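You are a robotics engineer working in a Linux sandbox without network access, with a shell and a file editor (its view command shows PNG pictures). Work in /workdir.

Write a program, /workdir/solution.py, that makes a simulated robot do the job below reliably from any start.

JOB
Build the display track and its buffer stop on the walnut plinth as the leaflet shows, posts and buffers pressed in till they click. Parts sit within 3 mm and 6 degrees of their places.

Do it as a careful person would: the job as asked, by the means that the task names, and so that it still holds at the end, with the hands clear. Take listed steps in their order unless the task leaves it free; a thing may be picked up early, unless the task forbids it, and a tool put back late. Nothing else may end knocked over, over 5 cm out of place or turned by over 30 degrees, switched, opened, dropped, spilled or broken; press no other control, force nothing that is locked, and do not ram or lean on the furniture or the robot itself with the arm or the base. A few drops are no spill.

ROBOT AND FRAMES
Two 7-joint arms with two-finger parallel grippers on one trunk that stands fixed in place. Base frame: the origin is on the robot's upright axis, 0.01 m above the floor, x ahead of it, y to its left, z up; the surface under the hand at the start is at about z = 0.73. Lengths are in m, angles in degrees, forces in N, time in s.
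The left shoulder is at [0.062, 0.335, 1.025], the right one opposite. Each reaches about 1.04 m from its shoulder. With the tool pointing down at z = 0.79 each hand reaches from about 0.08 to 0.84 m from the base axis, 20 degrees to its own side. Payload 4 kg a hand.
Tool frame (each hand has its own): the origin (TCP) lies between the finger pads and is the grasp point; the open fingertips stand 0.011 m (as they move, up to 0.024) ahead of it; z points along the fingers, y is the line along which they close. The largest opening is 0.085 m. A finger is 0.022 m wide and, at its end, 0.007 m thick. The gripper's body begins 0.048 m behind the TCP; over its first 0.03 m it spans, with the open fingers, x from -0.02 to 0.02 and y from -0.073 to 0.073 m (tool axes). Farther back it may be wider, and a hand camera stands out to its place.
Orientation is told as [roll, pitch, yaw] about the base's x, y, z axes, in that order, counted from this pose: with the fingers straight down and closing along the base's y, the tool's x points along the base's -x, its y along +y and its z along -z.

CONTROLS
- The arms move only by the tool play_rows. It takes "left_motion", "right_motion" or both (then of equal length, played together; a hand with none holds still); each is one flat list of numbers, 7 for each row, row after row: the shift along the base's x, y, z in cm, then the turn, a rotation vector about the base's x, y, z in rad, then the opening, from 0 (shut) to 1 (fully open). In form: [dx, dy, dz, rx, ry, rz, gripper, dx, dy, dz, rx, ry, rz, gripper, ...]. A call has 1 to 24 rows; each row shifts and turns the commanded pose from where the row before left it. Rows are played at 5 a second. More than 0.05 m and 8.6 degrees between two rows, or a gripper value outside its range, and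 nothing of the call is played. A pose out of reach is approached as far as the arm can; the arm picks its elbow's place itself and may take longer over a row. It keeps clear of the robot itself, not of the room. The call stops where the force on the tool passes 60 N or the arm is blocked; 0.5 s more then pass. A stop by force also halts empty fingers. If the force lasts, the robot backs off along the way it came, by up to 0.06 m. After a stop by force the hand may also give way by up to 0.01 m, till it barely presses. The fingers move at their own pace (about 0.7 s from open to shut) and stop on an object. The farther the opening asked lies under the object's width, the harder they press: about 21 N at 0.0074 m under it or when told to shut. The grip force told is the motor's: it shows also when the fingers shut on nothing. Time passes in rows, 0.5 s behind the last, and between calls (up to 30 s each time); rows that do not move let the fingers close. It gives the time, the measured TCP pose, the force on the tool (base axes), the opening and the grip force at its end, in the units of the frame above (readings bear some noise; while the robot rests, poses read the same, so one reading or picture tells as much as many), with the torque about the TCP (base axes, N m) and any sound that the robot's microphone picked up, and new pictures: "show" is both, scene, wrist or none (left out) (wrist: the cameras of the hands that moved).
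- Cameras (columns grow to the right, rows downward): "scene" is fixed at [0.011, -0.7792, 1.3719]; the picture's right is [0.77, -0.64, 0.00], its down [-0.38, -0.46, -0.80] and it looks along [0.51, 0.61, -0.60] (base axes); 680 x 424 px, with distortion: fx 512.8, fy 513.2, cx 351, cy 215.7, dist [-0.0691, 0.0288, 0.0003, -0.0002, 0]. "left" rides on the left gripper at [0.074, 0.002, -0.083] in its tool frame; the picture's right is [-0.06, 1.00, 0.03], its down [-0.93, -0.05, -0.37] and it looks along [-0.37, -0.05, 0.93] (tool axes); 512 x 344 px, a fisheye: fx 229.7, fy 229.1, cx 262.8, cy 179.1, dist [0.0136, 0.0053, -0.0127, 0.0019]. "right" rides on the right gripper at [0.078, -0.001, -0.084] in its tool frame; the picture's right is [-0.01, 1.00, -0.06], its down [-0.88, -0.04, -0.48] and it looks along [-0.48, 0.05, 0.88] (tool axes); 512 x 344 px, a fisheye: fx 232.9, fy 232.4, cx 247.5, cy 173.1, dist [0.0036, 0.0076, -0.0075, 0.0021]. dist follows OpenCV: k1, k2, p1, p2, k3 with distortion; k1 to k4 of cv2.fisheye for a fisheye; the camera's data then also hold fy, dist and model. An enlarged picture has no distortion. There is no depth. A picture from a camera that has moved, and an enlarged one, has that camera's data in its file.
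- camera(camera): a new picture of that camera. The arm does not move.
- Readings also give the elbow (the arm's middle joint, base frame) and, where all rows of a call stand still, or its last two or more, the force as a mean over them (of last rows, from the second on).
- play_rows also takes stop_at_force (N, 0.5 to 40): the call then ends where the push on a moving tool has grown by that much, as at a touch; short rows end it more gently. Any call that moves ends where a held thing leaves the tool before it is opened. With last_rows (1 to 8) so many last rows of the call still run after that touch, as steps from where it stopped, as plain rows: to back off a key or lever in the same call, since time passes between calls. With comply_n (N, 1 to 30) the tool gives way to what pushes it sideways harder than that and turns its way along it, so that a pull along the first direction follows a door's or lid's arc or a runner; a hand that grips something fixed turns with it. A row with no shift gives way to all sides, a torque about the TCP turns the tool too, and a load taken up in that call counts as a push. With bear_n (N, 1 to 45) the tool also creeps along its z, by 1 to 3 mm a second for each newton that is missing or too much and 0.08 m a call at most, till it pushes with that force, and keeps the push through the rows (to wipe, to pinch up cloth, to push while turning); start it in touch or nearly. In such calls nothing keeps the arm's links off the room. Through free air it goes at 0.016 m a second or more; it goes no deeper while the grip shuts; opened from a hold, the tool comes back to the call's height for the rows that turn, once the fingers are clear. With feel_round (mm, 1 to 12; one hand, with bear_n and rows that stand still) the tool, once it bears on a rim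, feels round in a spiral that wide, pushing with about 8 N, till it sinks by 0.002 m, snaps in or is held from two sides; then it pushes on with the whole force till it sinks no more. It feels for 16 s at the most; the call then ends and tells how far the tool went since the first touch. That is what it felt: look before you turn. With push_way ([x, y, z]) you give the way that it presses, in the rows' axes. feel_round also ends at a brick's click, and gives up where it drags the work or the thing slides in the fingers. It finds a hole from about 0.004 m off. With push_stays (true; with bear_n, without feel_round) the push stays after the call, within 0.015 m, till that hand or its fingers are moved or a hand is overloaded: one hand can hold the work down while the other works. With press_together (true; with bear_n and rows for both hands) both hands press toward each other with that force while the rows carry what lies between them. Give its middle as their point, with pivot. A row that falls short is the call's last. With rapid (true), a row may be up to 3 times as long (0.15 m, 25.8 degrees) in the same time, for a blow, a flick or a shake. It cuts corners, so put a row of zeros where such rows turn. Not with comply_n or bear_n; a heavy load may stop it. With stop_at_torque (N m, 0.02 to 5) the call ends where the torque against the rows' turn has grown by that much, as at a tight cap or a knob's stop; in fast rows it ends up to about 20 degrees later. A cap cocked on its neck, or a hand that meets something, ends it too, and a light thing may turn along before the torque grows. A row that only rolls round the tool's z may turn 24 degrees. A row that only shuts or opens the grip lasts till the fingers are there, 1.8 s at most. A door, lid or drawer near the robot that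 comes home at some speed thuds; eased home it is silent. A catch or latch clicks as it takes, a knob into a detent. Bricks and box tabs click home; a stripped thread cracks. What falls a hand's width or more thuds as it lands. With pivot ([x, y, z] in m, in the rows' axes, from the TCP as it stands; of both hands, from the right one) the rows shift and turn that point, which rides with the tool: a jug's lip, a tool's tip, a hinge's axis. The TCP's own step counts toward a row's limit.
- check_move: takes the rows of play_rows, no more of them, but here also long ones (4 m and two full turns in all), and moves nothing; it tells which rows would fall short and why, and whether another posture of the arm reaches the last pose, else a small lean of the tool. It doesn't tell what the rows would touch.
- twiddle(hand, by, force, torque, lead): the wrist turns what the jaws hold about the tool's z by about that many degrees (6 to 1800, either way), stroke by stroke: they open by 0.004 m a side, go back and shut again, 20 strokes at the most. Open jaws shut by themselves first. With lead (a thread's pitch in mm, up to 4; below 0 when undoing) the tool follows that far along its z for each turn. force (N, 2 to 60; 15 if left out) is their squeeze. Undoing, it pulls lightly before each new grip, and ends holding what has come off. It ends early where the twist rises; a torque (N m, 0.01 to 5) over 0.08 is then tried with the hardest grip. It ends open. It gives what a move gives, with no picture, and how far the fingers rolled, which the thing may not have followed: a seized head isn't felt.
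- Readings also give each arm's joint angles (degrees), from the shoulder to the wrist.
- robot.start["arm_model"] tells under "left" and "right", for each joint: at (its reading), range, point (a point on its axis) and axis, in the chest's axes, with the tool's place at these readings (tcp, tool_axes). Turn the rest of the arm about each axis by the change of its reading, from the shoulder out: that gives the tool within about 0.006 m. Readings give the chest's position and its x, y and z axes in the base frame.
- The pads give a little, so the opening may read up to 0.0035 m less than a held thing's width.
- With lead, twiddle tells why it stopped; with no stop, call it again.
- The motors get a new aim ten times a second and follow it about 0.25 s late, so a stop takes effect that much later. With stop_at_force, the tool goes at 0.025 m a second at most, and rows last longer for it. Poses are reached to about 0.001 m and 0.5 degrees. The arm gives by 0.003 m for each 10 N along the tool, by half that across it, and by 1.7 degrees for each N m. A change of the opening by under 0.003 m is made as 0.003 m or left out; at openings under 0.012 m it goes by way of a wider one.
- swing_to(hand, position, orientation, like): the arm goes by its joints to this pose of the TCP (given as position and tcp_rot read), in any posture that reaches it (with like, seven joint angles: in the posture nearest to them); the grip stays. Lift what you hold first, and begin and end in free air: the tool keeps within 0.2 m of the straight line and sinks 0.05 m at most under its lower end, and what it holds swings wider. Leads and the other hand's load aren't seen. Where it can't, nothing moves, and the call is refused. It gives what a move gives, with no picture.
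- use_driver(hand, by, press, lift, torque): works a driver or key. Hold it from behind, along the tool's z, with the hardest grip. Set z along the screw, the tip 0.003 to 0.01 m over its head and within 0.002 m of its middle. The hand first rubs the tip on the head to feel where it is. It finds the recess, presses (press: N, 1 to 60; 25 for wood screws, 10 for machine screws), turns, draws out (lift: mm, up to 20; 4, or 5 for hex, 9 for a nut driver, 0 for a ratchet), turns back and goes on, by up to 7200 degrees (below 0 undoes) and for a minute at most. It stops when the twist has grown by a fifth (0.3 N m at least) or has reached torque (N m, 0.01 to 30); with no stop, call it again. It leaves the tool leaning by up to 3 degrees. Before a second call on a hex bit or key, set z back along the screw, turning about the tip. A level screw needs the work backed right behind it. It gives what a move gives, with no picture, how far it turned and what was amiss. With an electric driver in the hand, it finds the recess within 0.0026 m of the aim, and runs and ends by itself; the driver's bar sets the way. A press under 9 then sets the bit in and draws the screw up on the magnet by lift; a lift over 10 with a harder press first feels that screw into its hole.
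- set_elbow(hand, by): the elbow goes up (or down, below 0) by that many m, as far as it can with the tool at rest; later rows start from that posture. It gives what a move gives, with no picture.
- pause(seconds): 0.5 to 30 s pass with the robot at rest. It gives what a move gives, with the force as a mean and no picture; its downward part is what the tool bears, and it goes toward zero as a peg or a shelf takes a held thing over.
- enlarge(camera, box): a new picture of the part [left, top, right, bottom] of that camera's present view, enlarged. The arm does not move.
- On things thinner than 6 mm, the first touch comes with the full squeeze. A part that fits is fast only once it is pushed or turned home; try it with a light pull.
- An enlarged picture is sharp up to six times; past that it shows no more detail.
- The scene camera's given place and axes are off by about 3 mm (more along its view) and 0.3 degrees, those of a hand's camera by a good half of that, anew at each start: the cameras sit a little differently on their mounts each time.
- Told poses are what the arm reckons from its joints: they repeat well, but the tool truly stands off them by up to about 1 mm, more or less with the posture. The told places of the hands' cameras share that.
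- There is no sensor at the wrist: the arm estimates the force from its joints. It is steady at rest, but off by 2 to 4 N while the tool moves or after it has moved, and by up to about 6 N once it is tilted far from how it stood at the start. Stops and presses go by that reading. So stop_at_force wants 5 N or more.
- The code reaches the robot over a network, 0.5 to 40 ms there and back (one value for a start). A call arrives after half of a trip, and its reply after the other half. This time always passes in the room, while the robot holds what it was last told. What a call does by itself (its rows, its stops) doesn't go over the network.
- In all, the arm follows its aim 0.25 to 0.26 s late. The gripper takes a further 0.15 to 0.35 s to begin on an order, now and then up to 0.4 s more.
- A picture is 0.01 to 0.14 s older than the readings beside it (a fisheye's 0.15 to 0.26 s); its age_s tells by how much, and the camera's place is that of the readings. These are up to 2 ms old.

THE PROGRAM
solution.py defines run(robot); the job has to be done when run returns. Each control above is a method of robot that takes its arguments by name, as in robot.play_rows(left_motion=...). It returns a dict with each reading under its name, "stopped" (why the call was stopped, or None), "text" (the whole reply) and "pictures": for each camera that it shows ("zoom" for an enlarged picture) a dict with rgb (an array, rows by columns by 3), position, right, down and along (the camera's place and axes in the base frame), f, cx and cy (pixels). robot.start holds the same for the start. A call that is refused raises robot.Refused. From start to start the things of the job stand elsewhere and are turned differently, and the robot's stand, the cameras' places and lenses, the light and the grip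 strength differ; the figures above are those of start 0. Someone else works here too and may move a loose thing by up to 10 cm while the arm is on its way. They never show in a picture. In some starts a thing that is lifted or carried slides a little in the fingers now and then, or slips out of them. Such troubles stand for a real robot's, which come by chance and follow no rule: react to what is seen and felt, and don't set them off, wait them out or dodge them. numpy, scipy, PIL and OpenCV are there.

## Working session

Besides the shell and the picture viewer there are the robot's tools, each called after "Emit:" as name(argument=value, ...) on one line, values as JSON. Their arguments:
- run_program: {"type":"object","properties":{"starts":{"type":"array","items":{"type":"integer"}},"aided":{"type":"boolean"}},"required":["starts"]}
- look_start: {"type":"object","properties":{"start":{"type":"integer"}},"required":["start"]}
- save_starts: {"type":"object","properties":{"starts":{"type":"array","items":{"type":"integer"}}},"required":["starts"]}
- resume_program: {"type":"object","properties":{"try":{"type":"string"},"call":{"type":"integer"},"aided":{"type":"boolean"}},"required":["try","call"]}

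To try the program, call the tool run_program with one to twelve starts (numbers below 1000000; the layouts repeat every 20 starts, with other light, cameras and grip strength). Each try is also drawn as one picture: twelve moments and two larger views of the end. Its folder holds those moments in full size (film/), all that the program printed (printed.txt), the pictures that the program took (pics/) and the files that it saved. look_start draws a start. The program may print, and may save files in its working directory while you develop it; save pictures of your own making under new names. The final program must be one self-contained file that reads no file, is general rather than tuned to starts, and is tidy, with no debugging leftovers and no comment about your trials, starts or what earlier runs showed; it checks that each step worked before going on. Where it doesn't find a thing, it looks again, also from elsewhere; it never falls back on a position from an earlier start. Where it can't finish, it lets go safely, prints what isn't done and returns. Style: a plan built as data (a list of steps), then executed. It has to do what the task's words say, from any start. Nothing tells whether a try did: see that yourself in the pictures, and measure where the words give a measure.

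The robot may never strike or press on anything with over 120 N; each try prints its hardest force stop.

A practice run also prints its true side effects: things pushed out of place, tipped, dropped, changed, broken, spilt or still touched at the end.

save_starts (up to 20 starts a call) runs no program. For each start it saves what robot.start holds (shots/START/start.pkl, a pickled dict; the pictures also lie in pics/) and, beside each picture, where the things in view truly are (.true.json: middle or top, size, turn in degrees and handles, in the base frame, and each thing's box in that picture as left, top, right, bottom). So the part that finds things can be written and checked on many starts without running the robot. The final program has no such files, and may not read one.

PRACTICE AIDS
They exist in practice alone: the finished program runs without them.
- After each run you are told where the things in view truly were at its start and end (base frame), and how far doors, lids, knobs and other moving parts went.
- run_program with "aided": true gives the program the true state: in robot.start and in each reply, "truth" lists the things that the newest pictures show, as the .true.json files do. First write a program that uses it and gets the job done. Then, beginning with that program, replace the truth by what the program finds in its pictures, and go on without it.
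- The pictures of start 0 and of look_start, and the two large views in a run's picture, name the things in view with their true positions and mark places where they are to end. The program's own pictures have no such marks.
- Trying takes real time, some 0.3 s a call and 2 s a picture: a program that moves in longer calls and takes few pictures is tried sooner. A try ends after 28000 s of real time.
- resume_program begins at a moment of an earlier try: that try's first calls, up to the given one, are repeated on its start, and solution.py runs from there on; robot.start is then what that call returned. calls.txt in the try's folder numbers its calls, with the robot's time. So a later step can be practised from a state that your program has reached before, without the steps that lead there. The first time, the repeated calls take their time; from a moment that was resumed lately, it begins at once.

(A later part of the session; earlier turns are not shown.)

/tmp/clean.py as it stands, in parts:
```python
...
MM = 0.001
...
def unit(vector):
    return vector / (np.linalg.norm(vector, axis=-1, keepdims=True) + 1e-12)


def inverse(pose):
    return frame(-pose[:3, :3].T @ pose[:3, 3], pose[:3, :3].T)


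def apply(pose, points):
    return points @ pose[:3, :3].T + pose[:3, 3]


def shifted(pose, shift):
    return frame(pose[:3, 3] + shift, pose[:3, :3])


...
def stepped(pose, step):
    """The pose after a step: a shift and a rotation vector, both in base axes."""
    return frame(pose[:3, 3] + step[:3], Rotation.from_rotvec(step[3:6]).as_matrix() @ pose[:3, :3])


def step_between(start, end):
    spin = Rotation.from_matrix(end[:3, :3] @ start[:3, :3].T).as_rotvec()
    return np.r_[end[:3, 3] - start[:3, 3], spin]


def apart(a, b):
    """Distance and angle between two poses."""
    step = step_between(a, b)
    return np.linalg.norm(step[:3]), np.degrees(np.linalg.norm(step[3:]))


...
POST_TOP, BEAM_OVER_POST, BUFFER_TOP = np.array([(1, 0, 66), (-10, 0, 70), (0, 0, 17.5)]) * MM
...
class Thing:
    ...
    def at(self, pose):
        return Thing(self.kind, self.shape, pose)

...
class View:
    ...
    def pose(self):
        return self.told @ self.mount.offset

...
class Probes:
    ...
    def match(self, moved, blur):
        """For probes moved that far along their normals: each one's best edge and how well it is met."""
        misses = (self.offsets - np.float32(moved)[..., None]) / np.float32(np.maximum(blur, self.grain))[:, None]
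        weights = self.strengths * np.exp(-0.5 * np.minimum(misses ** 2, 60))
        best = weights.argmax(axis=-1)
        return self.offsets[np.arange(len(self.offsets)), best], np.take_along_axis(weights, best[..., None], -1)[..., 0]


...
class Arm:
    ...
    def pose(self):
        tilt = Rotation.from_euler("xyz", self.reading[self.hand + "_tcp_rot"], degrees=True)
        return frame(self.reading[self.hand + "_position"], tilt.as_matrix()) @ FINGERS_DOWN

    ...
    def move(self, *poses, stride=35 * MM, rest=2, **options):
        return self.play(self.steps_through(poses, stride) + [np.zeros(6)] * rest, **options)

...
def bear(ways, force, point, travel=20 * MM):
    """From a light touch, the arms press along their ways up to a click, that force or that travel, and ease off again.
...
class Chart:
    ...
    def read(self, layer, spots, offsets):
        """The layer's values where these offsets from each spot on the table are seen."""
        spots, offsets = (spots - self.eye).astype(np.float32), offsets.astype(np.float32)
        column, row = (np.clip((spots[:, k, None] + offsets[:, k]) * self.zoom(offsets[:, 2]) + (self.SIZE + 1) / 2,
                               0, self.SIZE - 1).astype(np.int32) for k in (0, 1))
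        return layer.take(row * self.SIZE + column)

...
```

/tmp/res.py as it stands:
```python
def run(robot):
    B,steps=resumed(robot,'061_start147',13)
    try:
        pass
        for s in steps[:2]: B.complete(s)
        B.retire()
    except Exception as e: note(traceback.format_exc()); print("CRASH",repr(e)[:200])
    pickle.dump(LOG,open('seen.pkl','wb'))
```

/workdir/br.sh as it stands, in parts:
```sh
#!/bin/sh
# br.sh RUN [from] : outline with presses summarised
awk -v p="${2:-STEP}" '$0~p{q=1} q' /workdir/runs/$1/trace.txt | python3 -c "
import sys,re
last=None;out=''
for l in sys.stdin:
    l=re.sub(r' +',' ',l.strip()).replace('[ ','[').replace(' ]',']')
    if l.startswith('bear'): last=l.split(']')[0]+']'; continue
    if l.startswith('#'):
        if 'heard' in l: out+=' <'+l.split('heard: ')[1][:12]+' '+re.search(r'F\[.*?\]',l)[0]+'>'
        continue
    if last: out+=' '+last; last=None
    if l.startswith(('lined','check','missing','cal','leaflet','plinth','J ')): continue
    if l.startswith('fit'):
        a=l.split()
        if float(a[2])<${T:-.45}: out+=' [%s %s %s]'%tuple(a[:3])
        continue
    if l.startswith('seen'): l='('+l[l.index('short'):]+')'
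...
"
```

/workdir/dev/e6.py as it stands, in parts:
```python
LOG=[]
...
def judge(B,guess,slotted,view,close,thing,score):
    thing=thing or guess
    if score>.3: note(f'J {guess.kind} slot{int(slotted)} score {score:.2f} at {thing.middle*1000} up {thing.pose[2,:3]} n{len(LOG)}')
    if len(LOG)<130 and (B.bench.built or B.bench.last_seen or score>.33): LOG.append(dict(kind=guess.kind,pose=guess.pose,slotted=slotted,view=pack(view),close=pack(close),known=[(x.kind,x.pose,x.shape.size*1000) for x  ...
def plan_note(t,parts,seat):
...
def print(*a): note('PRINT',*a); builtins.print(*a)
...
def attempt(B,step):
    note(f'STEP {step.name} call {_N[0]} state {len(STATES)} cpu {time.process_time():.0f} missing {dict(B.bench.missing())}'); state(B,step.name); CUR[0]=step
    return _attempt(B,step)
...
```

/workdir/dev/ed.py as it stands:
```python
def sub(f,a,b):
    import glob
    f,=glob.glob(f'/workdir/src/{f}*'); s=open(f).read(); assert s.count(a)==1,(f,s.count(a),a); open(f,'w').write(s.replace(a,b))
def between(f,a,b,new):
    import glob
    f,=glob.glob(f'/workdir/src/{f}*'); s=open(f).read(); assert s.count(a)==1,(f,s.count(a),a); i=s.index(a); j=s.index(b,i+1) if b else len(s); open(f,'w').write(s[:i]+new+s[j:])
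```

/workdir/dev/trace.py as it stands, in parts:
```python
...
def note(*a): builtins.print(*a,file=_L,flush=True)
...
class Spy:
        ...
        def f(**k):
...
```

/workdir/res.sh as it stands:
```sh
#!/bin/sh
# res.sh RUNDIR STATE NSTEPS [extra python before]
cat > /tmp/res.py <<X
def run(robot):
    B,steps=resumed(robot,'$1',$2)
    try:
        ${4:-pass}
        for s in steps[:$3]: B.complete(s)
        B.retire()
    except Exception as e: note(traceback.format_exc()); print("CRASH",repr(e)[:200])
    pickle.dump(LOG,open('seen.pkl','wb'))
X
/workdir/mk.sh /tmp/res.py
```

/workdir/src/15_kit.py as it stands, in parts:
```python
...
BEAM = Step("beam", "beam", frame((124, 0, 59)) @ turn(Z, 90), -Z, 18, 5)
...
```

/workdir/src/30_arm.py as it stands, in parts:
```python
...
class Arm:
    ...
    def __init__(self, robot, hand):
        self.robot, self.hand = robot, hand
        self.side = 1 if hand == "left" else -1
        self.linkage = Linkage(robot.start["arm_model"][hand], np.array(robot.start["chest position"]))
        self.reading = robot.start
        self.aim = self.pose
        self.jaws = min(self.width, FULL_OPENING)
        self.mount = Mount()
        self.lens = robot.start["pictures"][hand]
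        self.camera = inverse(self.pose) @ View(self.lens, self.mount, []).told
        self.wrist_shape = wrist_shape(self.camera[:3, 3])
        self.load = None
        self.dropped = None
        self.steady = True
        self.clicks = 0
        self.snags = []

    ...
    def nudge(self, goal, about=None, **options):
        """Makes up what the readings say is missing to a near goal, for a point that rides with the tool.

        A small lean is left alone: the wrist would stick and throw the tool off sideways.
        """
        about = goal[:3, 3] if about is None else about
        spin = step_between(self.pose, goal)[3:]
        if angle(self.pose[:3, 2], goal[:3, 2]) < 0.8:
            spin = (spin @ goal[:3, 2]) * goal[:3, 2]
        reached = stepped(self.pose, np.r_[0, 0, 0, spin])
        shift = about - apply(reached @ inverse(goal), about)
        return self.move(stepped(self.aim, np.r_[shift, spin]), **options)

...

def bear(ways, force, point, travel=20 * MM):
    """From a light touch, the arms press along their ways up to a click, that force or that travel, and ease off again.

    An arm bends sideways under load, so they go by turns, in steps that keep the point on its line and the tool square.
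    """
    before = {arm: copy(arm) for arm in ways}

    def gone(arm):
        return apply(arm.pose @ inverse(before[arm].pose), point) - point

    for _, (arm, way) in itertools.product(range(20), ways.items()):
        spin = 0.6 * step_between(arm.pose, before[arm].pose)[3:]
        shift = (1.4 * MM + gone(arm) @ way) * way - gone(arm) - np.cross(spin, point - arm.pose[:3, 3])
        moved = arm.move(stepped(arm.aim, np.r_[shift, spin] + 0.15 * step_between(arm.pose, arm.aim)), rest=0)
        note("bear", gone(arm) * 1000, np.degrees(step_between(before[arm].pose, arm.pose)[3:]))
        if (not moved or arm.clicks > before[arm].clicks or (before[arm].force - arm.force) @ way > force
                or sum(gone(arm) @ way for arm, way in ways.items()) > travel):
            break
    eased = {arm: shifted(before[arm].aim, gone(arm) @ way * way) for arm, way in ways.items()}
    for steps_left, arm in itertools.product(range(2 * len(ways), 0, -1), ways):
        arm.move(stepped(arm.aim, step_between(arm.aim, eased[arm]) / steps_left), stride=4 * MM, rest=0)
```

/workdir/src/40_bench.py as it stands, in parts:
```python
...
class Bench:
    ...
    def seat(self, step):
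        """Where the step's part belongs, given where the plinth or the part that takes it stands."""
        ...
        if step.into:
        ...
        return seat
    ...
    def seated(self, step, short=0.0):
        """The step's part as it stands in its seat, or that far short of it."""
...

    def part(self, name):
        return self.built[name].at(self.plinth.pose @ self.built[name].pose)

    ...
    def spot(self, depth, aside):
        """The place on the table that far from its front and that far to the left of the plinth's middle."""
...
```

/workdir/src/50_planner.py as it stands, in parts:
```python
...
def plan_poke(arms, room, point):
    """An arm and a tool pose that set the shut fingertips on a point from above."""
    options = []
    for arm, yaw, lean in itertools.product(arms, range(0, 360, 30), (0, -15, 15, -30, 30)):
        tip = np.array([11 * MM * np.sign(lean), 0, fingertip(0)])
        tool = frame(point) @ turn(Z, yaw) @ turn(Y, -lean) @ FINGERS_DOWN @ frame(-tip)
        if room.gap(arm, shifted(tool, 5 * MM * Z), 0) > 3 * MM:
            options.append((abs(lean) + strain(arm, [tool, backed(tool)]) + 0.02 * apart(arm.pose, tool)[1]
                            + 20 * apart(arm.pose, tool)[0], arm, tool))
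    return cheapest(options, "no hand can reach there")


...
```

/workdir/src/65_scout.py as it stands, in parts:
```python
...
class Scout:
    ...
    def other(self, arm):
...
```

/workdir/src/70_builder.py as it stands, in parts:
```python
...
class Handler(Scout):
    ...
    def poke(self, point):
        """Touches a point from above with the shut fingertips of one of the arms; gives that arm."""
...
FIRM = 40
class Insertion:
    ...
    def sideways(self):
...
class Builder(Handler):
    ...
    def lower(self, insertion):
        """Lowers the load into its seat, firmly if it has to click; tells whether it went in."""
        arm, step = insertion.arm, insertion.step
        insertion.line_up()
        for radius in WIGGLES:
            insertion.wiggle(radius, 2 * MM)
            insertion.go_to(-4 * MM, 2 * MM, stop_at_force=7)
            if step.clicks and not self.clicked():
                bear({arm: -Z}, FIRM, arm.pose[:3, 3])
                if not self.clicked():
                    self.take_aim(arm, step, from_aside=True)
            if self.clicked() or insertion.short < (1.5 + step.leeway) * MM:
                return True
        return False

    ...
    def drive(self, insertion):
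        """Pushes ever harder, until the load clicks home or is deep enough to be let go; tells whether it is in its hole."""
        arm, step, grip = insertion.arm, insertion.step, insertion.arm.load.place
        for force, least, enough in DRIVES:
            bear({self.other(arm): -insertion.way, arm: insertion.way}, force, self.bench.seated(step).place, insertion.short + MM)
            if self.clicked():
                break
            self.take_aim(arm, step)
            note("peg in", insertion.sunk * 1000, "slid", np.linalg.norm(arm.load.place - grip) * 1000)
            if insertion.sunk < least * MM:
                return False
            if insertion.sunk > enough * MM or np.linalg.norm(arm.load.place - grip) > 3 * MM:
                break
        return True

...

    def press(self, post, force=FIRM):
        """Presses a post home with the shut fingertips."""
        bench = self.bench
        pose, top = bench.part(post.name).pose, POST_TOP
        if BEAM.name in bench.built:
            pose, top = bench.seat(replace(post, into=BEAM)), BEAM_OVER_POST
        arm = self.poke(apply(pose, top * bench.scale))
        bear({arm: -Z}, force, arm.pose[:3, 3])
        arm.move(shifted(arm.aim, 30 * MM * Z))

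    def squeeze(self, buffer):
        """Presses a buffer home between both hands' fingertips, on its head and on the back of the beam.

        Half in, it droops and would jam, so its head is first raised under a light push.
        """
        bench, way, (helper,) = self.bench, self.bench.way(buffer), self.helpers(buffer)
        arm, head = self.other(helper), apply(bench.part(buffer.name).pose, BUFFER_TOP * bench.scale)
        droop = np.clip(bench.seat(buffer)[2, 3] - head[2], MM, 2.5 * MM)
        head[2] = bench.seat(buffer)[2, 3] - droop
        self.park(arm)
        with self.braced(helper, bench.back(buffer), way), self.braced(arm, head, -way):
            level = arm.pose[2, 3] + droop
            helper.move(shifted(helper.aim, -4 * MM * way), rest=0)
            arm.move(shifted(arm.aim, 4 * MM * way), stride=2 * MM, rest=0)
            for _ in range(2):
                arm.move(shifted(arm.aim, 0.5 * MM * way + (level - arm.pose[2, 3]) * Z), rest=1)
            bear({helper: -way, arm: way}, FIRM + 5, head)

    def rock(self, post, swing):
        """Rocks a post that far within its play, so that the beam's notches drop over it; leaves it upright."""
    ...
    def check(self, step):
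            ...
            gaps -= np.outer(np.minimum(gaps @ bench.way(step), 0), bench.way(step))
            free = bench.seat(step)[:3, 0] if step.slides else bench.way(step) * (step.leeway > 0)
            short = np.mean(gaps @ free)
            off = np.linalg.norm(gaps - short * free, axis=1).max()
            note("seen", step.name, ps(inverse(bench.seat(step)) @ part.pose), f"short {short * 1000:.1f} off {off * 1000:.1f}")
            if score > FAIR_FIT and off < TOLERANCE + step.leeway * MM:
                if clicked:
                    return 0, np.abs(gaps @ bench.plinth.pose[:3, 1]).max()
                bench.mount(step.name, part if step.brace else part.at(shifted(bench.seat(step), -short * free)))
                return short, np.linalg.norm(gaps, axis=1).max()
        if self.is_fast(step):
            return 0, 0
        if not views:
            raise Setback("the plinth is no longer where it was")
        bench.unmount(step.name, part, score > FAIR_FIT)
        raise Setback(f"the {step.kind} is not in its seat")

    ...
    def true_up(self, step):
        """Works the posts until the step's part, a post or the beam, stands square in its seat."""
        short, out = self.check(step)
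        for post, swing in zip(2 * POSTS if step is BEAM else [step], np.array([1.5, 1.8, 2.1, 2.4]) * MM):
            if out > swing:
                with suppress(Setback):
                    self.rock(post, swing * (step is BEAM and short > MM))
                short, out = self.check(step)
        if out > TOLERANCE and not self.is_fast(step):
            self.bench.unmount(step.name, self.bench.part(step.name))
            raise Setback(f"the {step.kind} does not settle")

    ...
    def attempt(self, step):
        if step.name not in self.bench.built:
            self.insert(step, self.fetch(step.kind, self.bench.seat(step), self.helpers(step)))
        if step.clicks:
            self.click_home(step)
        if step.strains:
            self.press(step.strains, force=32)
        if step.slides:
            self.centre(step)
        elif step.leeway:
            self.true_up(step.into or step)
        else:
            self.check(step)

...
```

View /workdir/runs/066_start154/film.png

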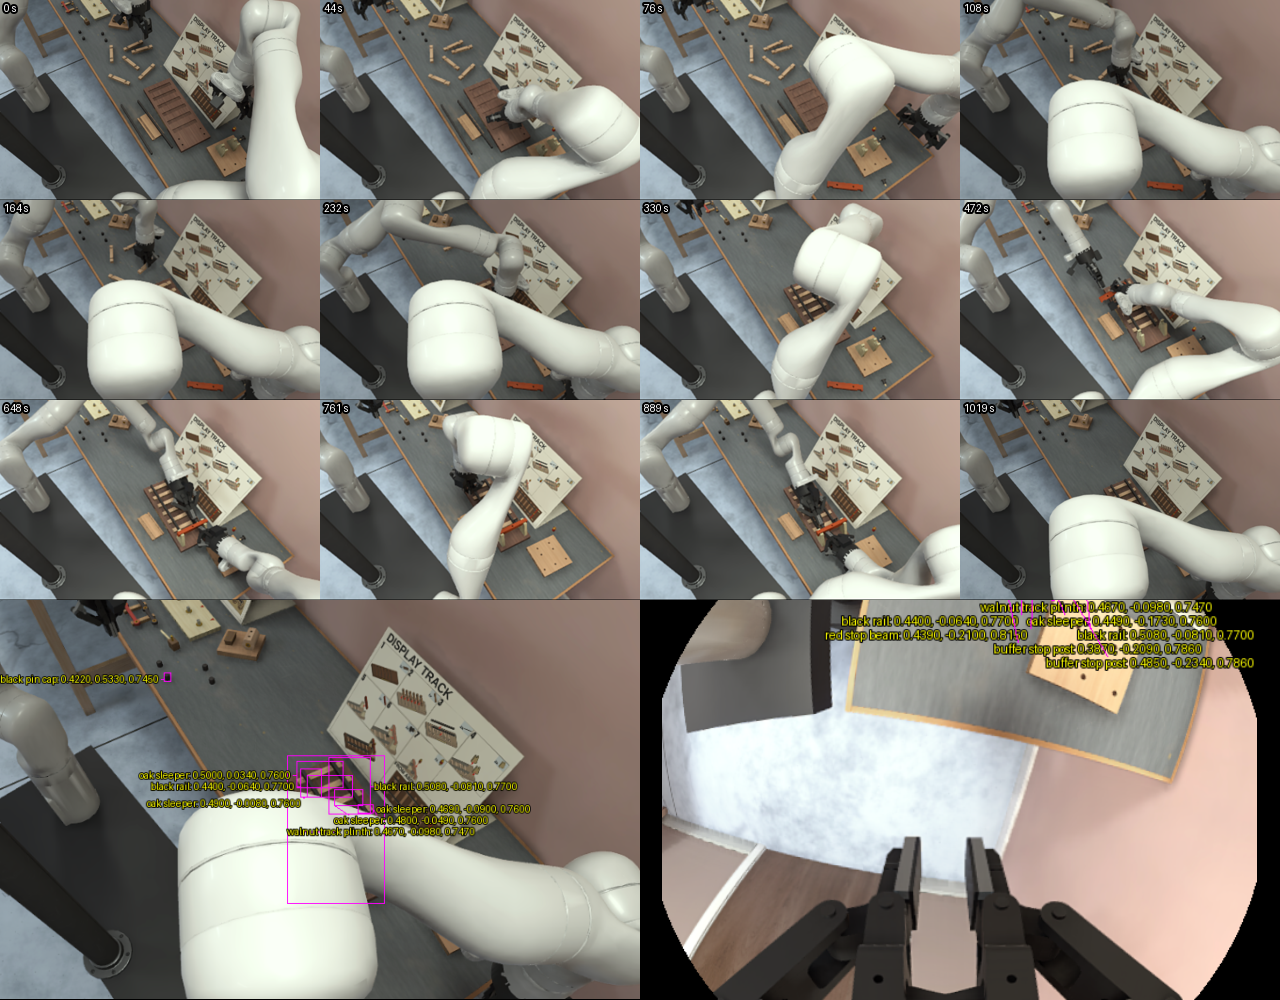

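```bash
cd /workdir && grep -n "POST_TOP\|BEAM_OVER_POST" src/1*.py; grep -n "def finger_shape" -A22 src/10_shapes.py; cat > dev/imb.py <<'E'
import re,sys,glob,numpy as np
for d in sorted(glob.glob(f'/workdir/runs/{sys.argv[1]}_*')):
    L=open(d+'/trace.txt').read().split('\n'); last={}; cur=None; out=[]
    for i,l in enumerate(L):
        m=re.match(r'\s+#(\d+) t\d+ ([lr]) .*-> \[(.*?)\] F\[(.*?)\]',l)
        if not m: continue
        h=m[2]; p,F=[np.array(m[k].split(),float) for k in (3,4)]
        if L[i+1].startswith('bear'):
            if cur is None: cur=dict(b=dict(last),seq=[])
            cur['seq'].append((h,p,F))
        elif cur:
            hs={s[0] for s in cur['seq']}
            if len(hs)==2:
                H=cur['seq'][int(sys.argv[2]) if sys.argv[2:] else 0][0]; P='l' if H=='r' else 'r'; b=cur['b']
                w=b[P][0]-b[H][0]; w[2]=0; w/=np.linalg.norm(w); f={H:0,P:0}; im=[]
                for h2,p2,F2 in cur['seq']:
                    f[h2]=abs((F2-b[h2][1])@w); im.append(f[H]-f[P])
                out.append(f"H{f[H]:.0f}/P{f[P]:.0f}({min(im):.0f},{max(im):.0f}) {(last[H][0]-b[H][0])@w:.1f}/{-(last[P][0]-b[P][0])@w:.1f}")
            cur=None
        last[h]=(p,F)
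    print(d[-3:],' | '.join(out))
E
python3 dev/imb.py 066; python3 dev/imb.py 061
```

```text
src/10_shapes.py:134:POST_TOP, BEAM_OVER_POST, BUFFER_TOP = np.array([(1, 0, 66), (-10, 0, 70), (0, 0, 17.5)]) * MM
236:def finger_shape(opening):
237-    """The palm, the fingers and their links in the tool frame, at an opening in whole mm."""
238-    shape, gap, tip = Shape(), opening / 2, fingertip(opening * MM) / MM
239-    knuckle = 64 + min(10, 0.17 * opening)
240-    shape.solid([(x, y * side, z) for x in (-23, 23) for y, z in ((25, -46), (46, -80), (46, -96)) for side in (-1, 1)])
241-    for side in (-1, 1):
242-        shape.block((-11, 11), (side * gap, side * (gap + 7)), (tip - 38, tip))
243-        shape.block((-8, 8), (side * (gap + 6), side * (gap + 13.5)), (tip - 42, tip - 6))
244-        shape.solid([(x, side * y, z) for x in (-18, 18) for y, z in
245-                     ((gap + 1, tip - 38), (gap + 13, tip - 38), (7, -84), (19, -84))])
246-        shape.solid([(x, side * y, z) for x in (-15, 15) for y, z in
247-                     ((gap + 10, tip - 39), (gap + 30, tip - 45), (knuckle, tip - 89), (knuckle, tip - 97), (30, -84))])
248-    return shape
249-
250-
251-def fingertip(opening):
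252-    """How far the fingertips stand ahead of the TCP at that opening."""
253-    return np.sqrt(0.0572 ** 2 - (opening / 2 - 0.0055) ** 2) - 0.0329
254-
255-
150 H6/P3(0,4) 1.3/4.3 | H6/P1(2,6) 0.2/5.8
151 H13/P6(2,7) 0.3/2.2 | H18/P16(-1,3) 1.6/3.2 | H12/P5(3,7) 1.6/2.1 | H17/P14(-3,4) 1.8/3.0
152 H14/P7(2,7) -0.3/1.4 | H20/P18(-1,4) 1.7/3.6 | H16/P8(-1,7) 0.7/2.5 | H16/P14(-2,3) 2.0/0.6
153 H13/P9(-1,4) 0.2/4.0 | H14/P12(-3,2) 0.3/4.0 | H13/P9(1,4) 0.6/2.6 | H12/P12(-2,2) 1.0/3.7
154 H13/P10(-1,4) 0.9/1.6 | H22/P15(1,7) 1.6/0.1 | H30/P19(1,11) 2.3/2.5 | H17/P7(1,9) 1.4/1.2 | H23/P14(-1,9) 2.4/0.3 | H42/P26(1,15) 2.7/1.7
155 H7/P4(1,4) 0.2/6.2 | H7/P1(0,6) 2.5/4.9
156 H14/P8(1,6) 1.1/3.1 | H6/P7(-3,1) 0.7/1.8 | H14/P10(-2,4) 0.1/3.1 | H14/P14(-3,1) 0.9/2.7
157 
158 H14/P11(0,3) 0.7/0.4 | H21/P20(-5,2) 1.7/1.8 | H27/P22(-1,7) -0.3/5.2 | H14/P11(-0,3) 1.0/1.5 | H22/P15(-1,6) 2.6/1.8
159 H9/P9(-2,2) 1.6/5.4 | H11/P8(1,5) 3.0/2.2
141 H9/P5(1,5) 0.4/3.9 | H7/P4(0,4) 1.1/4.4
142 H11/P6(-1,6) 1.1/7.4 | H12/P10(-2,2) -0.1/3.4 | H18/P15(-3,2) 0.1/4.6
144 H15/P10(2,7) 1.0/2.8 | H16/P16(-4,2) 1.4/4.1 | H12/P7(-1,6) 0.1/3.4 | H18/P12(-1,6) 1.0/2.5
145 H10/P6(1,5) 1.2/5.8 | H9/P6(1,3) 1.5/6.1
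146 H12/P8(0,4) 1.4/4.6 | H11/P8(-1,3) 1.4/0.4 | H13/P8(1,6) -0.1/2.5 | H11/P12(-3,0) 1.0/3.0
147 H14/P9(1,5) 0.6/2.4 | H26/P19(-4,7) 1.2/1.9 | H21/P18(1,7) 0.6/3.7 | H13/P5(0,8) 1.2/2.4 | H21/P21(-1,6) 3.1/4.0
148 H12/P7(0,5) 2.8/3.2 | H14/P7(1,7) 0.6/2.3 | H10/P6(-0,4) 1.1/3.0
149 H13/P8(-0,5) 1.5/3.2 | H16/P11(-1,4) 1.1/3.3 | H16/P8(-0,7) 2.2/2.9 | H10/P7(-1,3) 0.8/2.9
```

```bash
cd /workdir && python3 - <<'E'
exec(open('dev/ed.py').read())
between('30','def bear(',None,'''def bear(pusher, way, force, point, travel=20 * MM, helper=None):
    """From a light touch, an arm presses along the way up to a click, that force or that travel, and eases off again.

    An arm bends sideways under load, so it goes in steps that keep the point on its line and the tool square.
    A helper takes turns with it: from the other side, it answers the push and holds its ground.
    """
    ways = {helper: -way, pusher: way} if helper else {pusher: way}
    before = {arm: copy(arm) for arm in ways}

    def gone(arm):
        return apply(arm.pose @ inverse(before[arm].pose), point) - point

    for _, (arm, way) in itertools.product(range(24), ways.items()):
        pace = 1.4 * MM
        if arm is helper:
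            unmet = sum(each.force - each.tare for each in ways) @ way
            pace = np.clip((1 + 0.2 * unmet) * MM - 0.6 * gone(arm) @ way, -0.5 * MM, 2.5 * MM)
        spin = 0.6 * step_between(arm.pose, before[arm].pose)[3:]
        shift = (pace + gone(arm) @ way) * way - gone(arm) - np.cross(spin, point - arm.pose[:3, 3])
        moved = arm.move(stepped(arm.aim, np.r_[shift, spin] + 0.15 * step_between(arm.pose, arm.aim)), rest=0)
        note("bear", gone(arm) * 1000, f"pace {pace * 1000:.1f} push {(arm.tare - arm.force) @ way:.1f}")
        if (not moved or arm.clicks > before[arm].clicks or (before[arm].force - arm.force) @ way > force
                or sum(gone(arm) @ way for arm, way in ways.items()) > travel):
            break
    eased = {arm: shifted(before[arm].aim, gone(arm) @ way * way) for arm, way in ways.items()}
    turns = 1 + int(apart(pusher.aim, eased[pusher])[0] / (2.5 * MM)) if helper else 1
    for turns_left, arm in itertools.product(range(turns, 0, -1), ways):
        arm.move(stepped(arm.aim, step_between(arm.aim, eased[arm]) / turns_left), stride=4 * MM, rest=0)


''')
sub('30','''        self.steady = True
        self.clicks''','''        self.steady = True
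        self.tare = self.force
        self.clicks''')
sub('30','''        A small lean is left alone: the wrist would stick and throw the tool off sideways.
        """
''','''        A small lean is left alone: the wrist would stick and throw the tool off sideways.
        The tool starts out in free air, so what force it reads there is kept as its tare.
        """
        self.tare = self.force
''')
sub('70','bear({arm: -Z}, FIRM, arm.pose[:3, 3])','bear(arm, -Z, FIRM, arm.pose[:3, 3])')
sub('70','bear({arm: -Z}, force, arm.pose[:3, 3])','bear(arm, -Z, force, arm.pose[:3, 3])')
sub('70','bear({self.other(arm): -insertion.way, arm: insertion.way}, force, self.bench.seated(step).place, insertion.short + MM)','bear(arm, insertion.way, force, self.bench.seated(step).place, insertion.short + MM, self.other(arm))')
sub('70','bear({helper: -way, arm: way}, FIRM + 5, head)','bear(arm, way, FIRM + 2, head, helper=helper)')
E
sed -n 1,40p dev/e6.py | cut -c1-200 | head -5; cat mk.sh; grep -n "maxrss" dev/*.py
```

```text
LOG=[]
def pack(v): return (v.picture,v.mount.offset,v.riders[0].pose)
def judge(B,guess,slotted,view,close,thing,score):
#!/bin/sh
cd /workdir; cat src/*.py dev/trace.py dev/e6.py "$@" > solution.py; python3 -c "import solution"
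```

```bash
cd /workdir && python3 - <<'E'
exec(open('dev/ed.py').read())
sub('10','(1, 0, 66), (-10','(2, 0, 66), (-10')
sub('50','''itertools.product(arms, range(0, 360, 30), (0, -15, 15, -30, 30))''','''itertools.product(arms, range(0, 360, 15), (0, -15, 15, -30, 30))''')
sub('50','''shifted(tool, 5 * MM * Z), 0) > 3 * MM''','''shifted(tool, 5 * MM * Z), 0) > 3.5 * MM''')
between('70','    def press(self, post','    def squeeze(','''    def press(self, post, spot=POST_TOP, force=FIRM):
        """Presses a post home with the shut fingertips on that spot."""
        arm = self.poke(self.bench.on_post(post, spot))
        bear(arm, -Z, force, arm.pose[:3, 3])
        arm.move(shifted(arm.aim, 30 * MM * Z))

''')
sub('40','''    def part(self, name):''','''    def on_post(self, post, spot):
        """Where a spot of a post's frame is; once the beam lies on the post, the beam tells."""
        pose = self.seat(replace(post, into=BEAM)) if BEAM.name in self.built else self.part(post.name).pose
        return apply(pose, spot * self.scale)

    def stoop(self, post):
        """How far a post's top leans towards the track."""
        return POST_TOP[0] * self.scale - apply(inverse(self.seat(post)), self.on_post(post, POST_TOP))[0]

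    def part(self, name):''')
sub('70','self.press(step.strains, force=32)','self.press(step.strains, BEAM_OVER_POST, 32)')
sub('70','part if step.brace else part.at(','part if step.brace or step is BEAM else part.at(')
sub('70','''                    self.rock(post, swing * (step is BEAM and short > MM))
''','''                    if self.bench.stoop(post) > MM:
                        self.press(post)
                    else:
                        self.rock(post, swing * (step is BEAM and short > MM))
''')
s=open('dev/e6.py').read()
s=s.replace('if len(LOG)<130','if len(LOG)<0').replace("cpu {time.process_time():.0f} missing","cpu {time.process_time():.0f} rss {__import__('resource').getrusage(0).ru_maxrss//1000} missing")
open('dev/e6.py','w').write(s)
E
sed -i "s/ cpu \\\\d+|/ cpu \\\\d+| rss \\\\d+|/" br.sh; grep -n cpu br.sh; grep -n "^STEP\|SQUEEZE" runs/066_start154/trace.txt | tail -6; ./res.sh 066_start154 17 0 "B.true_up(BEAM)"
```

```text
19:    l=re.sub(r'(\d\d)\.\d*',r'\1',l); l=re.sub(r'(\.\d)\d+',r'\1',l); l=re.sub(r' cpu \d+| rss \d+| missing \{\}','',l)
400:STEP beam call 335 state 10 cpu 68 missing {}
449:STEP buffer 1 call 372 state 11 cpu 72 missing {}
591:SQUEEZE call 469 state 13
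765:STEP buffer 2 call 563 state 14 cpu 86 missing {}
912:SQUEEZE call 659 state 16
1090:STEP lantern call 755 state 17 cpu 100 missing {}
```

Emit:
resume_program(try="066_start154", call=755)

```text
start 154: the program ran to its end; ended at 1044 s after 70 calls; force stops 0; side effects: none; picture: runs/067_start154/film.png
truly, at the start (base frame, m): walnut track plinth middle [0.467, -0.099, 0.747], turned -104.0 degrees; oak sleeper middle [0.465, 0.347, 0.745], turned -35.0 degrees; oak sleeper middle [0.395, 0.195, 0.745], turned 22.0 degrees; oak sleeper middle [0.498, 0.238, 0.745], turned -176.0 degrees; oak sleeper middle [0.521, 0.147, 0.745], turned -80.0 degrees; oak sleeper middle [0.596, 0.27, 0.745], turned -109.0 degrees; oak sleeper middle [0.58, 0.319, 0.745], turned -98.0 degrees; black rail middle [0.295, -0.046, 0.746], turned -100.0 degrees; black rail middle [0.365, -0.08, 0.752], turned -98.0 degrees; red stop beam middle [0.335, -0.389, 0.744], turned -48.0 degrees; brass stop lantern middle [0.587, -0.315, 0.755], turned -121.0 degrees; buffer stop post middle [0.471, -0.338, 0.781], turned 74.0 degrees; buffer stop post middle [0.523, -0.353, 0.781], turned 74.0 degrees; black buffer middle [0.585, -0.361, 0.745], turned -149.0 degrees; black buffer middle [0.452, -0.477, 0.745], turned -68.0 degrees; buffer parts holder middle [0.49, -0.372, 0.745], turned -106.0 degrees
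truly, at the end (base frame, m): walnut track plinth middle [0.467, -0.098, 0.747], turned -104.0 degrees; oak sleeper middle [0.459, -0.131, 0.76], turned -104.0 degrees; oak sleeper middle [0.469, -0.09, 0.76], turned 76.0 degrees; oak sleeper middle [0.5, 0.034, 0.76], turned -104.0 degrees; oak sleeper middle [0.48, -0.049, 0.76], turned -104.0 degrees; oak sleeper middle [0.49, -0.007, 0.76], turned -104.0 degrees; oak sleeper middle [0.449, -0.173, 0.76], turned -104.0 degrees; black rail middle [0.508, -0.081, 0.77], turned -104.0 degrees; black rail middle [0.44, -0.063, 0.77], turned -104.0 degrees; red stop beam middle [0.439, -0.213, 0.814], turned 165.0 degrees; brass stop lantern middle [0.587, -0.315, 0.755], turned -121.0 degrees; buffer stop post middle [0.387, -0.21, 0.785], turned -104.0 degrees; buffer stop post middle [0.485, -0.235, 0.785], turned -104.0 degrees; black buffer middle [0.413, -0.195, 0.814], turned -12.0 degrees; black buffer middle [0.47, -0.209, 0.814], turned -10.0 degrees; black pin cap middle [0.422, 0.533, 0.745], turned -74.0 degrees
```

```bash
cd /workdir && grep -v "^  fit\|check" runs/067_start154/trace.txt | sed 's/  */ /g; s/ w[0-9.]* g[0-9.]* J7 [-0-9.]*//' | grep -v "^ #.*| $" | cut -c1-150 | head -80
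```

```text
seen beam [0.26 4.03 0.41] [-4.12 0.26 -0.03] short 0.5 off 4.9
 #761 t983 r n16 d[ 0. 0. -30.] {'stop_at_force': 6} -> [ 484.1 -237.1 848.2] F[ 0. -0.9 3.9] | stopped in row 10 (right hand): FORCE's line, as far a
bear [ 0.1 0. -0.1] pace 1.4 push 4.0
bear [ 0.5 -0.1 -0.2] pace 1.4 push 7.6
bear [ 0.1 0. -0.3] pace 1.4 push 9.0
bear [ 0.5 0.3 -0.6] pace 1.4 push 14.8
bear [ 0.6 -0.5 -0.8] pace 1.4 push 18.1
bear [ 0.2 -0.2 -1. ] pace 1.4 push 22.7
bear [ 0.4 -0.3 -1.1] pace 1.4 push 28.4
bear [-0.2 -1.3 -1.6] pace 1.4 push 34.1
bear [-0.2 -1.3 -1.7] pace 1.4 push 42.1
bear [-0.1 -1.1 -1.8] pace 1.4 push 50.1
seen beam [-0.25 2.57 0.06] [-3.93 0.19 -0.95] short 0.3 off 4.4
 #778 t1000 r n16 d[ 0. 0. -30.] {'stop_at_force': 6} -> [ 386.5 -212.1 848.2] F[-0.8 0.8 3.3] | stopped in row 11 (right hand): FORCE's line, as far 
bear [ 0. -0.1 -0.1] pace 1.4 push 3.0
bear [ 0.3 -0.1 -0.3] pace 1.4 push 7.5
bear [ 0.2 0. -0.5] pace 1.4 push 12.3
bear [ 0.3 0.2 -0.6] pace 1.4 push 14.9
bear [ 0.6 0.2 -0.7] pace 1.4 push 21.5
bear [ 0. 0.4 -0.9] pace 1.4 push 25.2
bear [ 0.4 -0.3 -1.1] pace 1.4 push 32.4
bear [-0.4 -1.1 -1.6] pace 1.4 push 40.0
bear [ 0.3 -1.2 -1.8] pace 1.4 push 49.7
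seen beam [ 0.4 1.71 -0.12] [-2.76 -0.27 -0.16] short 0.1 off 2.4
 #794 t1015 r n16 d[ 0. 0. -30.] {'stop_at_force': 6} -> [ 484.3 -239.3 847.5] F[-0.3 0.4 3.2] | stopped in row 11 (right hand): FORCE's line, as far 
bear [ 0. 0. -0.1] pace 1.4 push 2.4
bear [ 0.5 -0.1 -0.3] pace 1.4 push 6.0
bear [ 0.2 -0.1 -0.4] pace 1.4 push 9.6
bear [ 0.3 0. -0.7] pace 1.4 push 13.4
bear [ 0.3 0.2 -0.8] pace 1.4 push 17.4
bear [ 0.1 -0.7 -0.9] pace 1.4 push 20.9
bear [ 0.3 -1. -1.1] pace 1.4 push 27.3
bear [ 0.4 -1.1 -1.2] pace 1.4 push 33.3
bear [ 0.2 -0.9 -1.2] pace 1.4 push 41.2
seen beam [-0.3 1.21 -0.28] [-2.46 0.04 -0.66] short 0.0 off 2.4
 #810 t1030 r n16 d[ 0. 0. -30.] {'stop_at_force': 6} -> [ 386. -214. 847.4] F[-1.5 -0.1 4.1] | stopped in row 11 (right hand): FORCE's line, as far a
bear [-0. -0.1 -0.1] pace 1.4 push 5.1
bear [ 0.3 -0.1 -0.3] pace 1.4 push 9.7
bear [ 0.2 -0.1 -0.4] pace 1.4 push 12.3
bear [ 0.3 0.1 -0.5] pace 1.4 push 16.9
bear [ 0.7 -0. -0.6] pace 1.4 push 23.5
bear [ 0.1 0.1 -0.7] pace 1.4 push 28.3
bear [ 0.4 0.1 -0.8] pace 1.4 push 35.2
bear [-0.2 -0.5 -1.2] pace 1.4 push 44.7
seen beam [ 0.29 0.53 -0.16] [-1.71 -0.12 -0.33] short 0.0 off 1.3
```

```bash
cd /workdir && python3 - <<'E'
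exec(open('dev/ed.py').read())
between('70','    def press(self, post','    def squeeze(','''    def press(self, post, spot=POST_TOP, force=FIRM, slant=0.0):
        """Presses a post home with the shut fingertips on that spot, straight down or slanting away from the track."""
        arm = self.poke(self.bench.on_post(post, spot))
        bear(arm, unit(slant * self.bench.seat(post)[:3, 0] - Z), force, arm.pose[:3, 3], post.depth * MM)
        arm.move(shifted(arm.aim, 30 * MM * Z))

''')
sub('70','''                        self.press(post)
''','''                        self.press(post, force=36, slant=0.35)
''')
E
./res.sh 066_start154 17 0 "B.true_up(BEAM)"
```

```text
(no output)
```

Emit:
resume_program(try="066_start154", call=755)

```text
start 154: the program ran to its end; ended at 1028 s after 53 calls; force stops 0; side effects: none; picture: runs/068_start154/film.png
truly, at the start (base frame, m): walnut track plinth middle [0.467, -0.099, 0.747], turned -104.0 degrees; oak sleeper middle [0.465, 0.347, 0.745], turned -35.0 degrees; oak sleeper middle [0.395, 0.195, 0.745], turned 22.0 degrees; oak sleeper middle [0.498, 0.238, 0.745], turned -176.0 degrees; oak sleeper middle [0.521, 0.147, 0.745], turned -80.0 degrees; oak sleeper middle [0.596, 0.27, 0.745], turned -109.0 degrees; oak sleeper middle [0.58, 0.319, 0.745], turned -98.0 degrees; black rail middle [0.295, -0.046, 0.746], turned -100.0 degrees; black rail middle [0.365, -0.08, 0.752], turned -98.0 degrees; red stop beam middle [0.335, -0.389, 0.744], turned -48.0 degrees; brass stop lantern middle [0.587, -0.315, 0.755], turned -121.0 degrees; buffer stop post middle [0.471, -0.338, 0.781], turned 74.0 degrees; buffer stop post middle [0.523, -0.353, 0.781], turned 74.0 degrees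; black buffer middle [0.585, -0.361, 0.745], turned -149.0 degrees; black buffer middle [0.452, -0.477, 0.745], turned -68.0 degrees; buffer parts holder middle [0.49, -0.372, 0.745], turned -106.0 degrees
truly, at the end (base frame, m): walnut track plinth middle [0.467, -0.098, 0.747], turned -104.0 degrees; oak sleeper middle [0.459, -0.132, 0.76], turned -104.0 degrees; oak sleeper middle [0.469, -0.09, 0.76], turned 76.0 degrees; oak sleeper middle [0.5, 0.034, 0.76], turned -104.0 degrees; oak sleeper middle [0.48, -0.049, 0.76], turned -104.0 degrees; oak sleeper middle [0.49, -0.007, 0.76], turned -104.0 degrees; oak sleeper middle [0.449, -0.173, 0.76], turned -104.0 degrees; black rail middle [0.508, -0.081, 0.77], turned -104.0 degrees; black rail middle [0.44, -0.063, 0.77], turned -104.0 degrees; red stop beam middle [0.439, -0.213, 0.814], turned 165.0 degrees; brass stop lantern middle [0.587, -0.315, 0.755], turned -121.0 degrees; buffer stop post middle [0.388, -0.21, 0.785], turned -104.0 degrees; buffer stop post middle [0.485, -0.235, 0.784], turned -104.0 degrees; black buffer middle [0.413, -0.195, 0.814], turned -10.0 degrees; black buffer middle [0.47, -0.21, 0.814], turned -7.0 degrees; black pin cap middle [0.422, 0.533, 0.745], turned -74.0 degrees
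```

```bash
cd /workdir && grep -v "^  fit\|check" runs/068_start154/trace.txt | sed 's/  */ /g; s/ w[0-9.]* g[0-9.]* J7 [-0-9.]*//' | grep -v "^ #.*| $" | cut -c1-120 | head -80;  ./res.sh 066_start154 11 2
```

```text
seen beam [0.27 4.06 0.44] [-4.12 0.27 -0.03] short 0.5 off 4.9
 #761 t984 r n16 d[ 0. 0. -30.] {'stop_at_force': 6} -> [ 484.3 -236.5 848.2] F[0.2 0.4 3.7] | stopped in row 11 (right 
bear [-0.4 -0.1 0. ] pace 1.4 push 3.8
bear [ 0.4 -1. -0.5] pace 1.4 push 7.3
bear [-0.1 -0.8 -0.6] pace 1.4 push 8.4
bear [ 0.6 -1.1 -0.8] pace 1.4 push 11.9
bear [-0.4 -1.2 -1. ] pace 1.4 push 16.1
bear [-0.3 -1.5 -1.1] pace 1.4 push 20.0
bear [ 0.2 -2. -1.3] pace 1.4 push 24.6
bear [-0. -1.9 -1.4] pace 1.4 push 31.5
bear [-0. -1.9 -1.5] pace 1.4 push 39.8
seen beam [-0.2 2.3 0.06] [-3.78 0.1 -1.04] short 0.3 off 4.2
 #777 t999 r n16 d[ 0. 0. -30.] {'stop_at_force': 6} -> [ 386.8 -212.2 848. ] F[ 0.9 -0.4 2.9] | stopped in row 12 (righ
bear [-0.3 0. -0.1] pace 1.4 push 1.7
bear [ 0.1 -0.3 -0.3] pace 1.4 push 5.7
bear [ 0.5 -0.7 -0.3] pace 1.4 push 7.7
bear [-0.3 -0.8 -0.5] pace 1.4 push 11.1
bear [-0.3 -1.6 -1. ] pace 1.4 push 17.4
bear [ 0.2 -1.7 -1.1] pace 1.4 push 21.5
bear [-0.3 -1.5 -1.3] pace 1.4 push 26.9
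bear [ 0. -1.7 -1.4] pace 1.4 push 36.0
seen beam [ 0.42 1.66 -0.07] [-2.67 -0.32 -0.11] short 0.1 off 2.3
 #792 t1014 r n16 d[ 0. 0. -30.] {'stop_at_force': 6} -> [ 484.2 -239.7 847.6] F[1.4 0.7 3.4] | stopped in row 11 (right
bear [ 0.1 0. -0.1] pace 1.4 push 4.0
bear [ 0.2 -0.1 -0.2] pace 1.4 push 7.5
bear [ 0.2 -0.2 -0.3] pace 1.4 push 9.4
bear [-0. -1.1 -0.9] pace 1.4 push 13.1
bear [-0.1 -2. -1.2] pace 1.4 push 15.4
bear [-0.2 -2.2 -1.4] pace 1.4 push 20.9
bear [-0.2 -2.1 -1.5] pace 1.4 push 25.5
bear [-0.7 -1.9 -1.5] pace 1.4 push 32.4
bear [-0.3 -2. -1.5] pace 1.4 push 39.2
seen beam [-0.32 0.7 -0.2 ] [-2.37 0.01 -0.98] short 0.0 off 2.3
```

Emit:
resume_program(try="066_start154", call=372)

```text
start 154: the program ran to its end; ended at 919 s after 345 calls; force stops 0; side effects: none; picture: runs/069_start154/film.png
truly, at the start (base frame, m): walnut track plinth middle [0.467, -0.099, 0.747], turned -104.0 degrees; oak sleeper middle [0.465, 0.347, 0.745], turned -35.0 degrees; oak sleeper middle [0.395, 0.195, 0.745], turned 22.0 degrees; oak sleeper middle [0.498, 0.238, 0.745], turned -176.0 degrees; oak sleeper middle [0.521, 0.147, 0.745], turned -80.0 degrees; oak sleeper middle [0.596, 0.27, 0.745], turned -109.0 degrees; oak sleeper middle [0.58, 0.319, 0.745], turned -98.0 degrees; black rail middle [0.295, -0.046, 0.746], turned -100.0 degrees; black rail middle [0.365, -0.08, 0.752], turned -98.0 degrees; red stop beam middle [0.335, -0.389, 0.744], turned -48.0 degrees; brass stop lantern middle [0.587, -0.315, 0.755], turned -121.0 degrees; buffer stop post middle [0.471, -0.338, 0.781], turned 74.0 degrees; buffer stop post middle [0.523, -0.353, 0.781], turned 74.0 degrees; black buffer middle [0.585, -0.361, 0.745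], turned -149.0 degrees; black buffer middle [0.452, -0.477, 0.745], turned -68.0 degrees; buffer parts holder middle [0.49, -0.372, 0.745], turned -106.0 degrees
truly, at the end (base frame, m): walnut track plinth middle [0.467, -0.098, 0.747], turned -104.0 degrees; oak sleeper middle [0.459, -0.132, 0.76], turned -104.0 degrees; oak sleeper middle [0.469, -0.09, 0.76], turned 76.0 degrees; oak sleeper middle [0.5, 0.034, 0.76], turned -104.0 degrees; oak sleeper middle [0.48, -0.049, 0.76], turned -104.0 degrees; oak sleeper middle [0.49, -0.008, 0.76], turned -104.0 degrees; oak sleeper middle [0.449, -0.173, 0.76], turned -104.0 degrees; black rail middle [0.508, -0.081, 0.77], turned -104.0 degrees; black rail middle [0.44, -0.064, 0.77], turned -104.0 degrees; red stop beam middle [0.438, -0.213, 0.814], turned 165.0 degrees; brass stop lantern middle [0.587, -0.315, 0.755], turned -121.0 degrees; buffer stop post middle [0.387, -0.21, 0.785], turned -104.0 degrees; buffer stop post middle [0.485, -0.236, 0.784], turned -104.0 degrees; black buffer middle [0.413, -0.195, 0.814], turned -19.0 degrees; black buffer middle [0.469, -0.21, 0.814], turned -8.0 degrees; black pin cap middle [0.422, 0.533, 0.745], turned -74.0 degrees
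```

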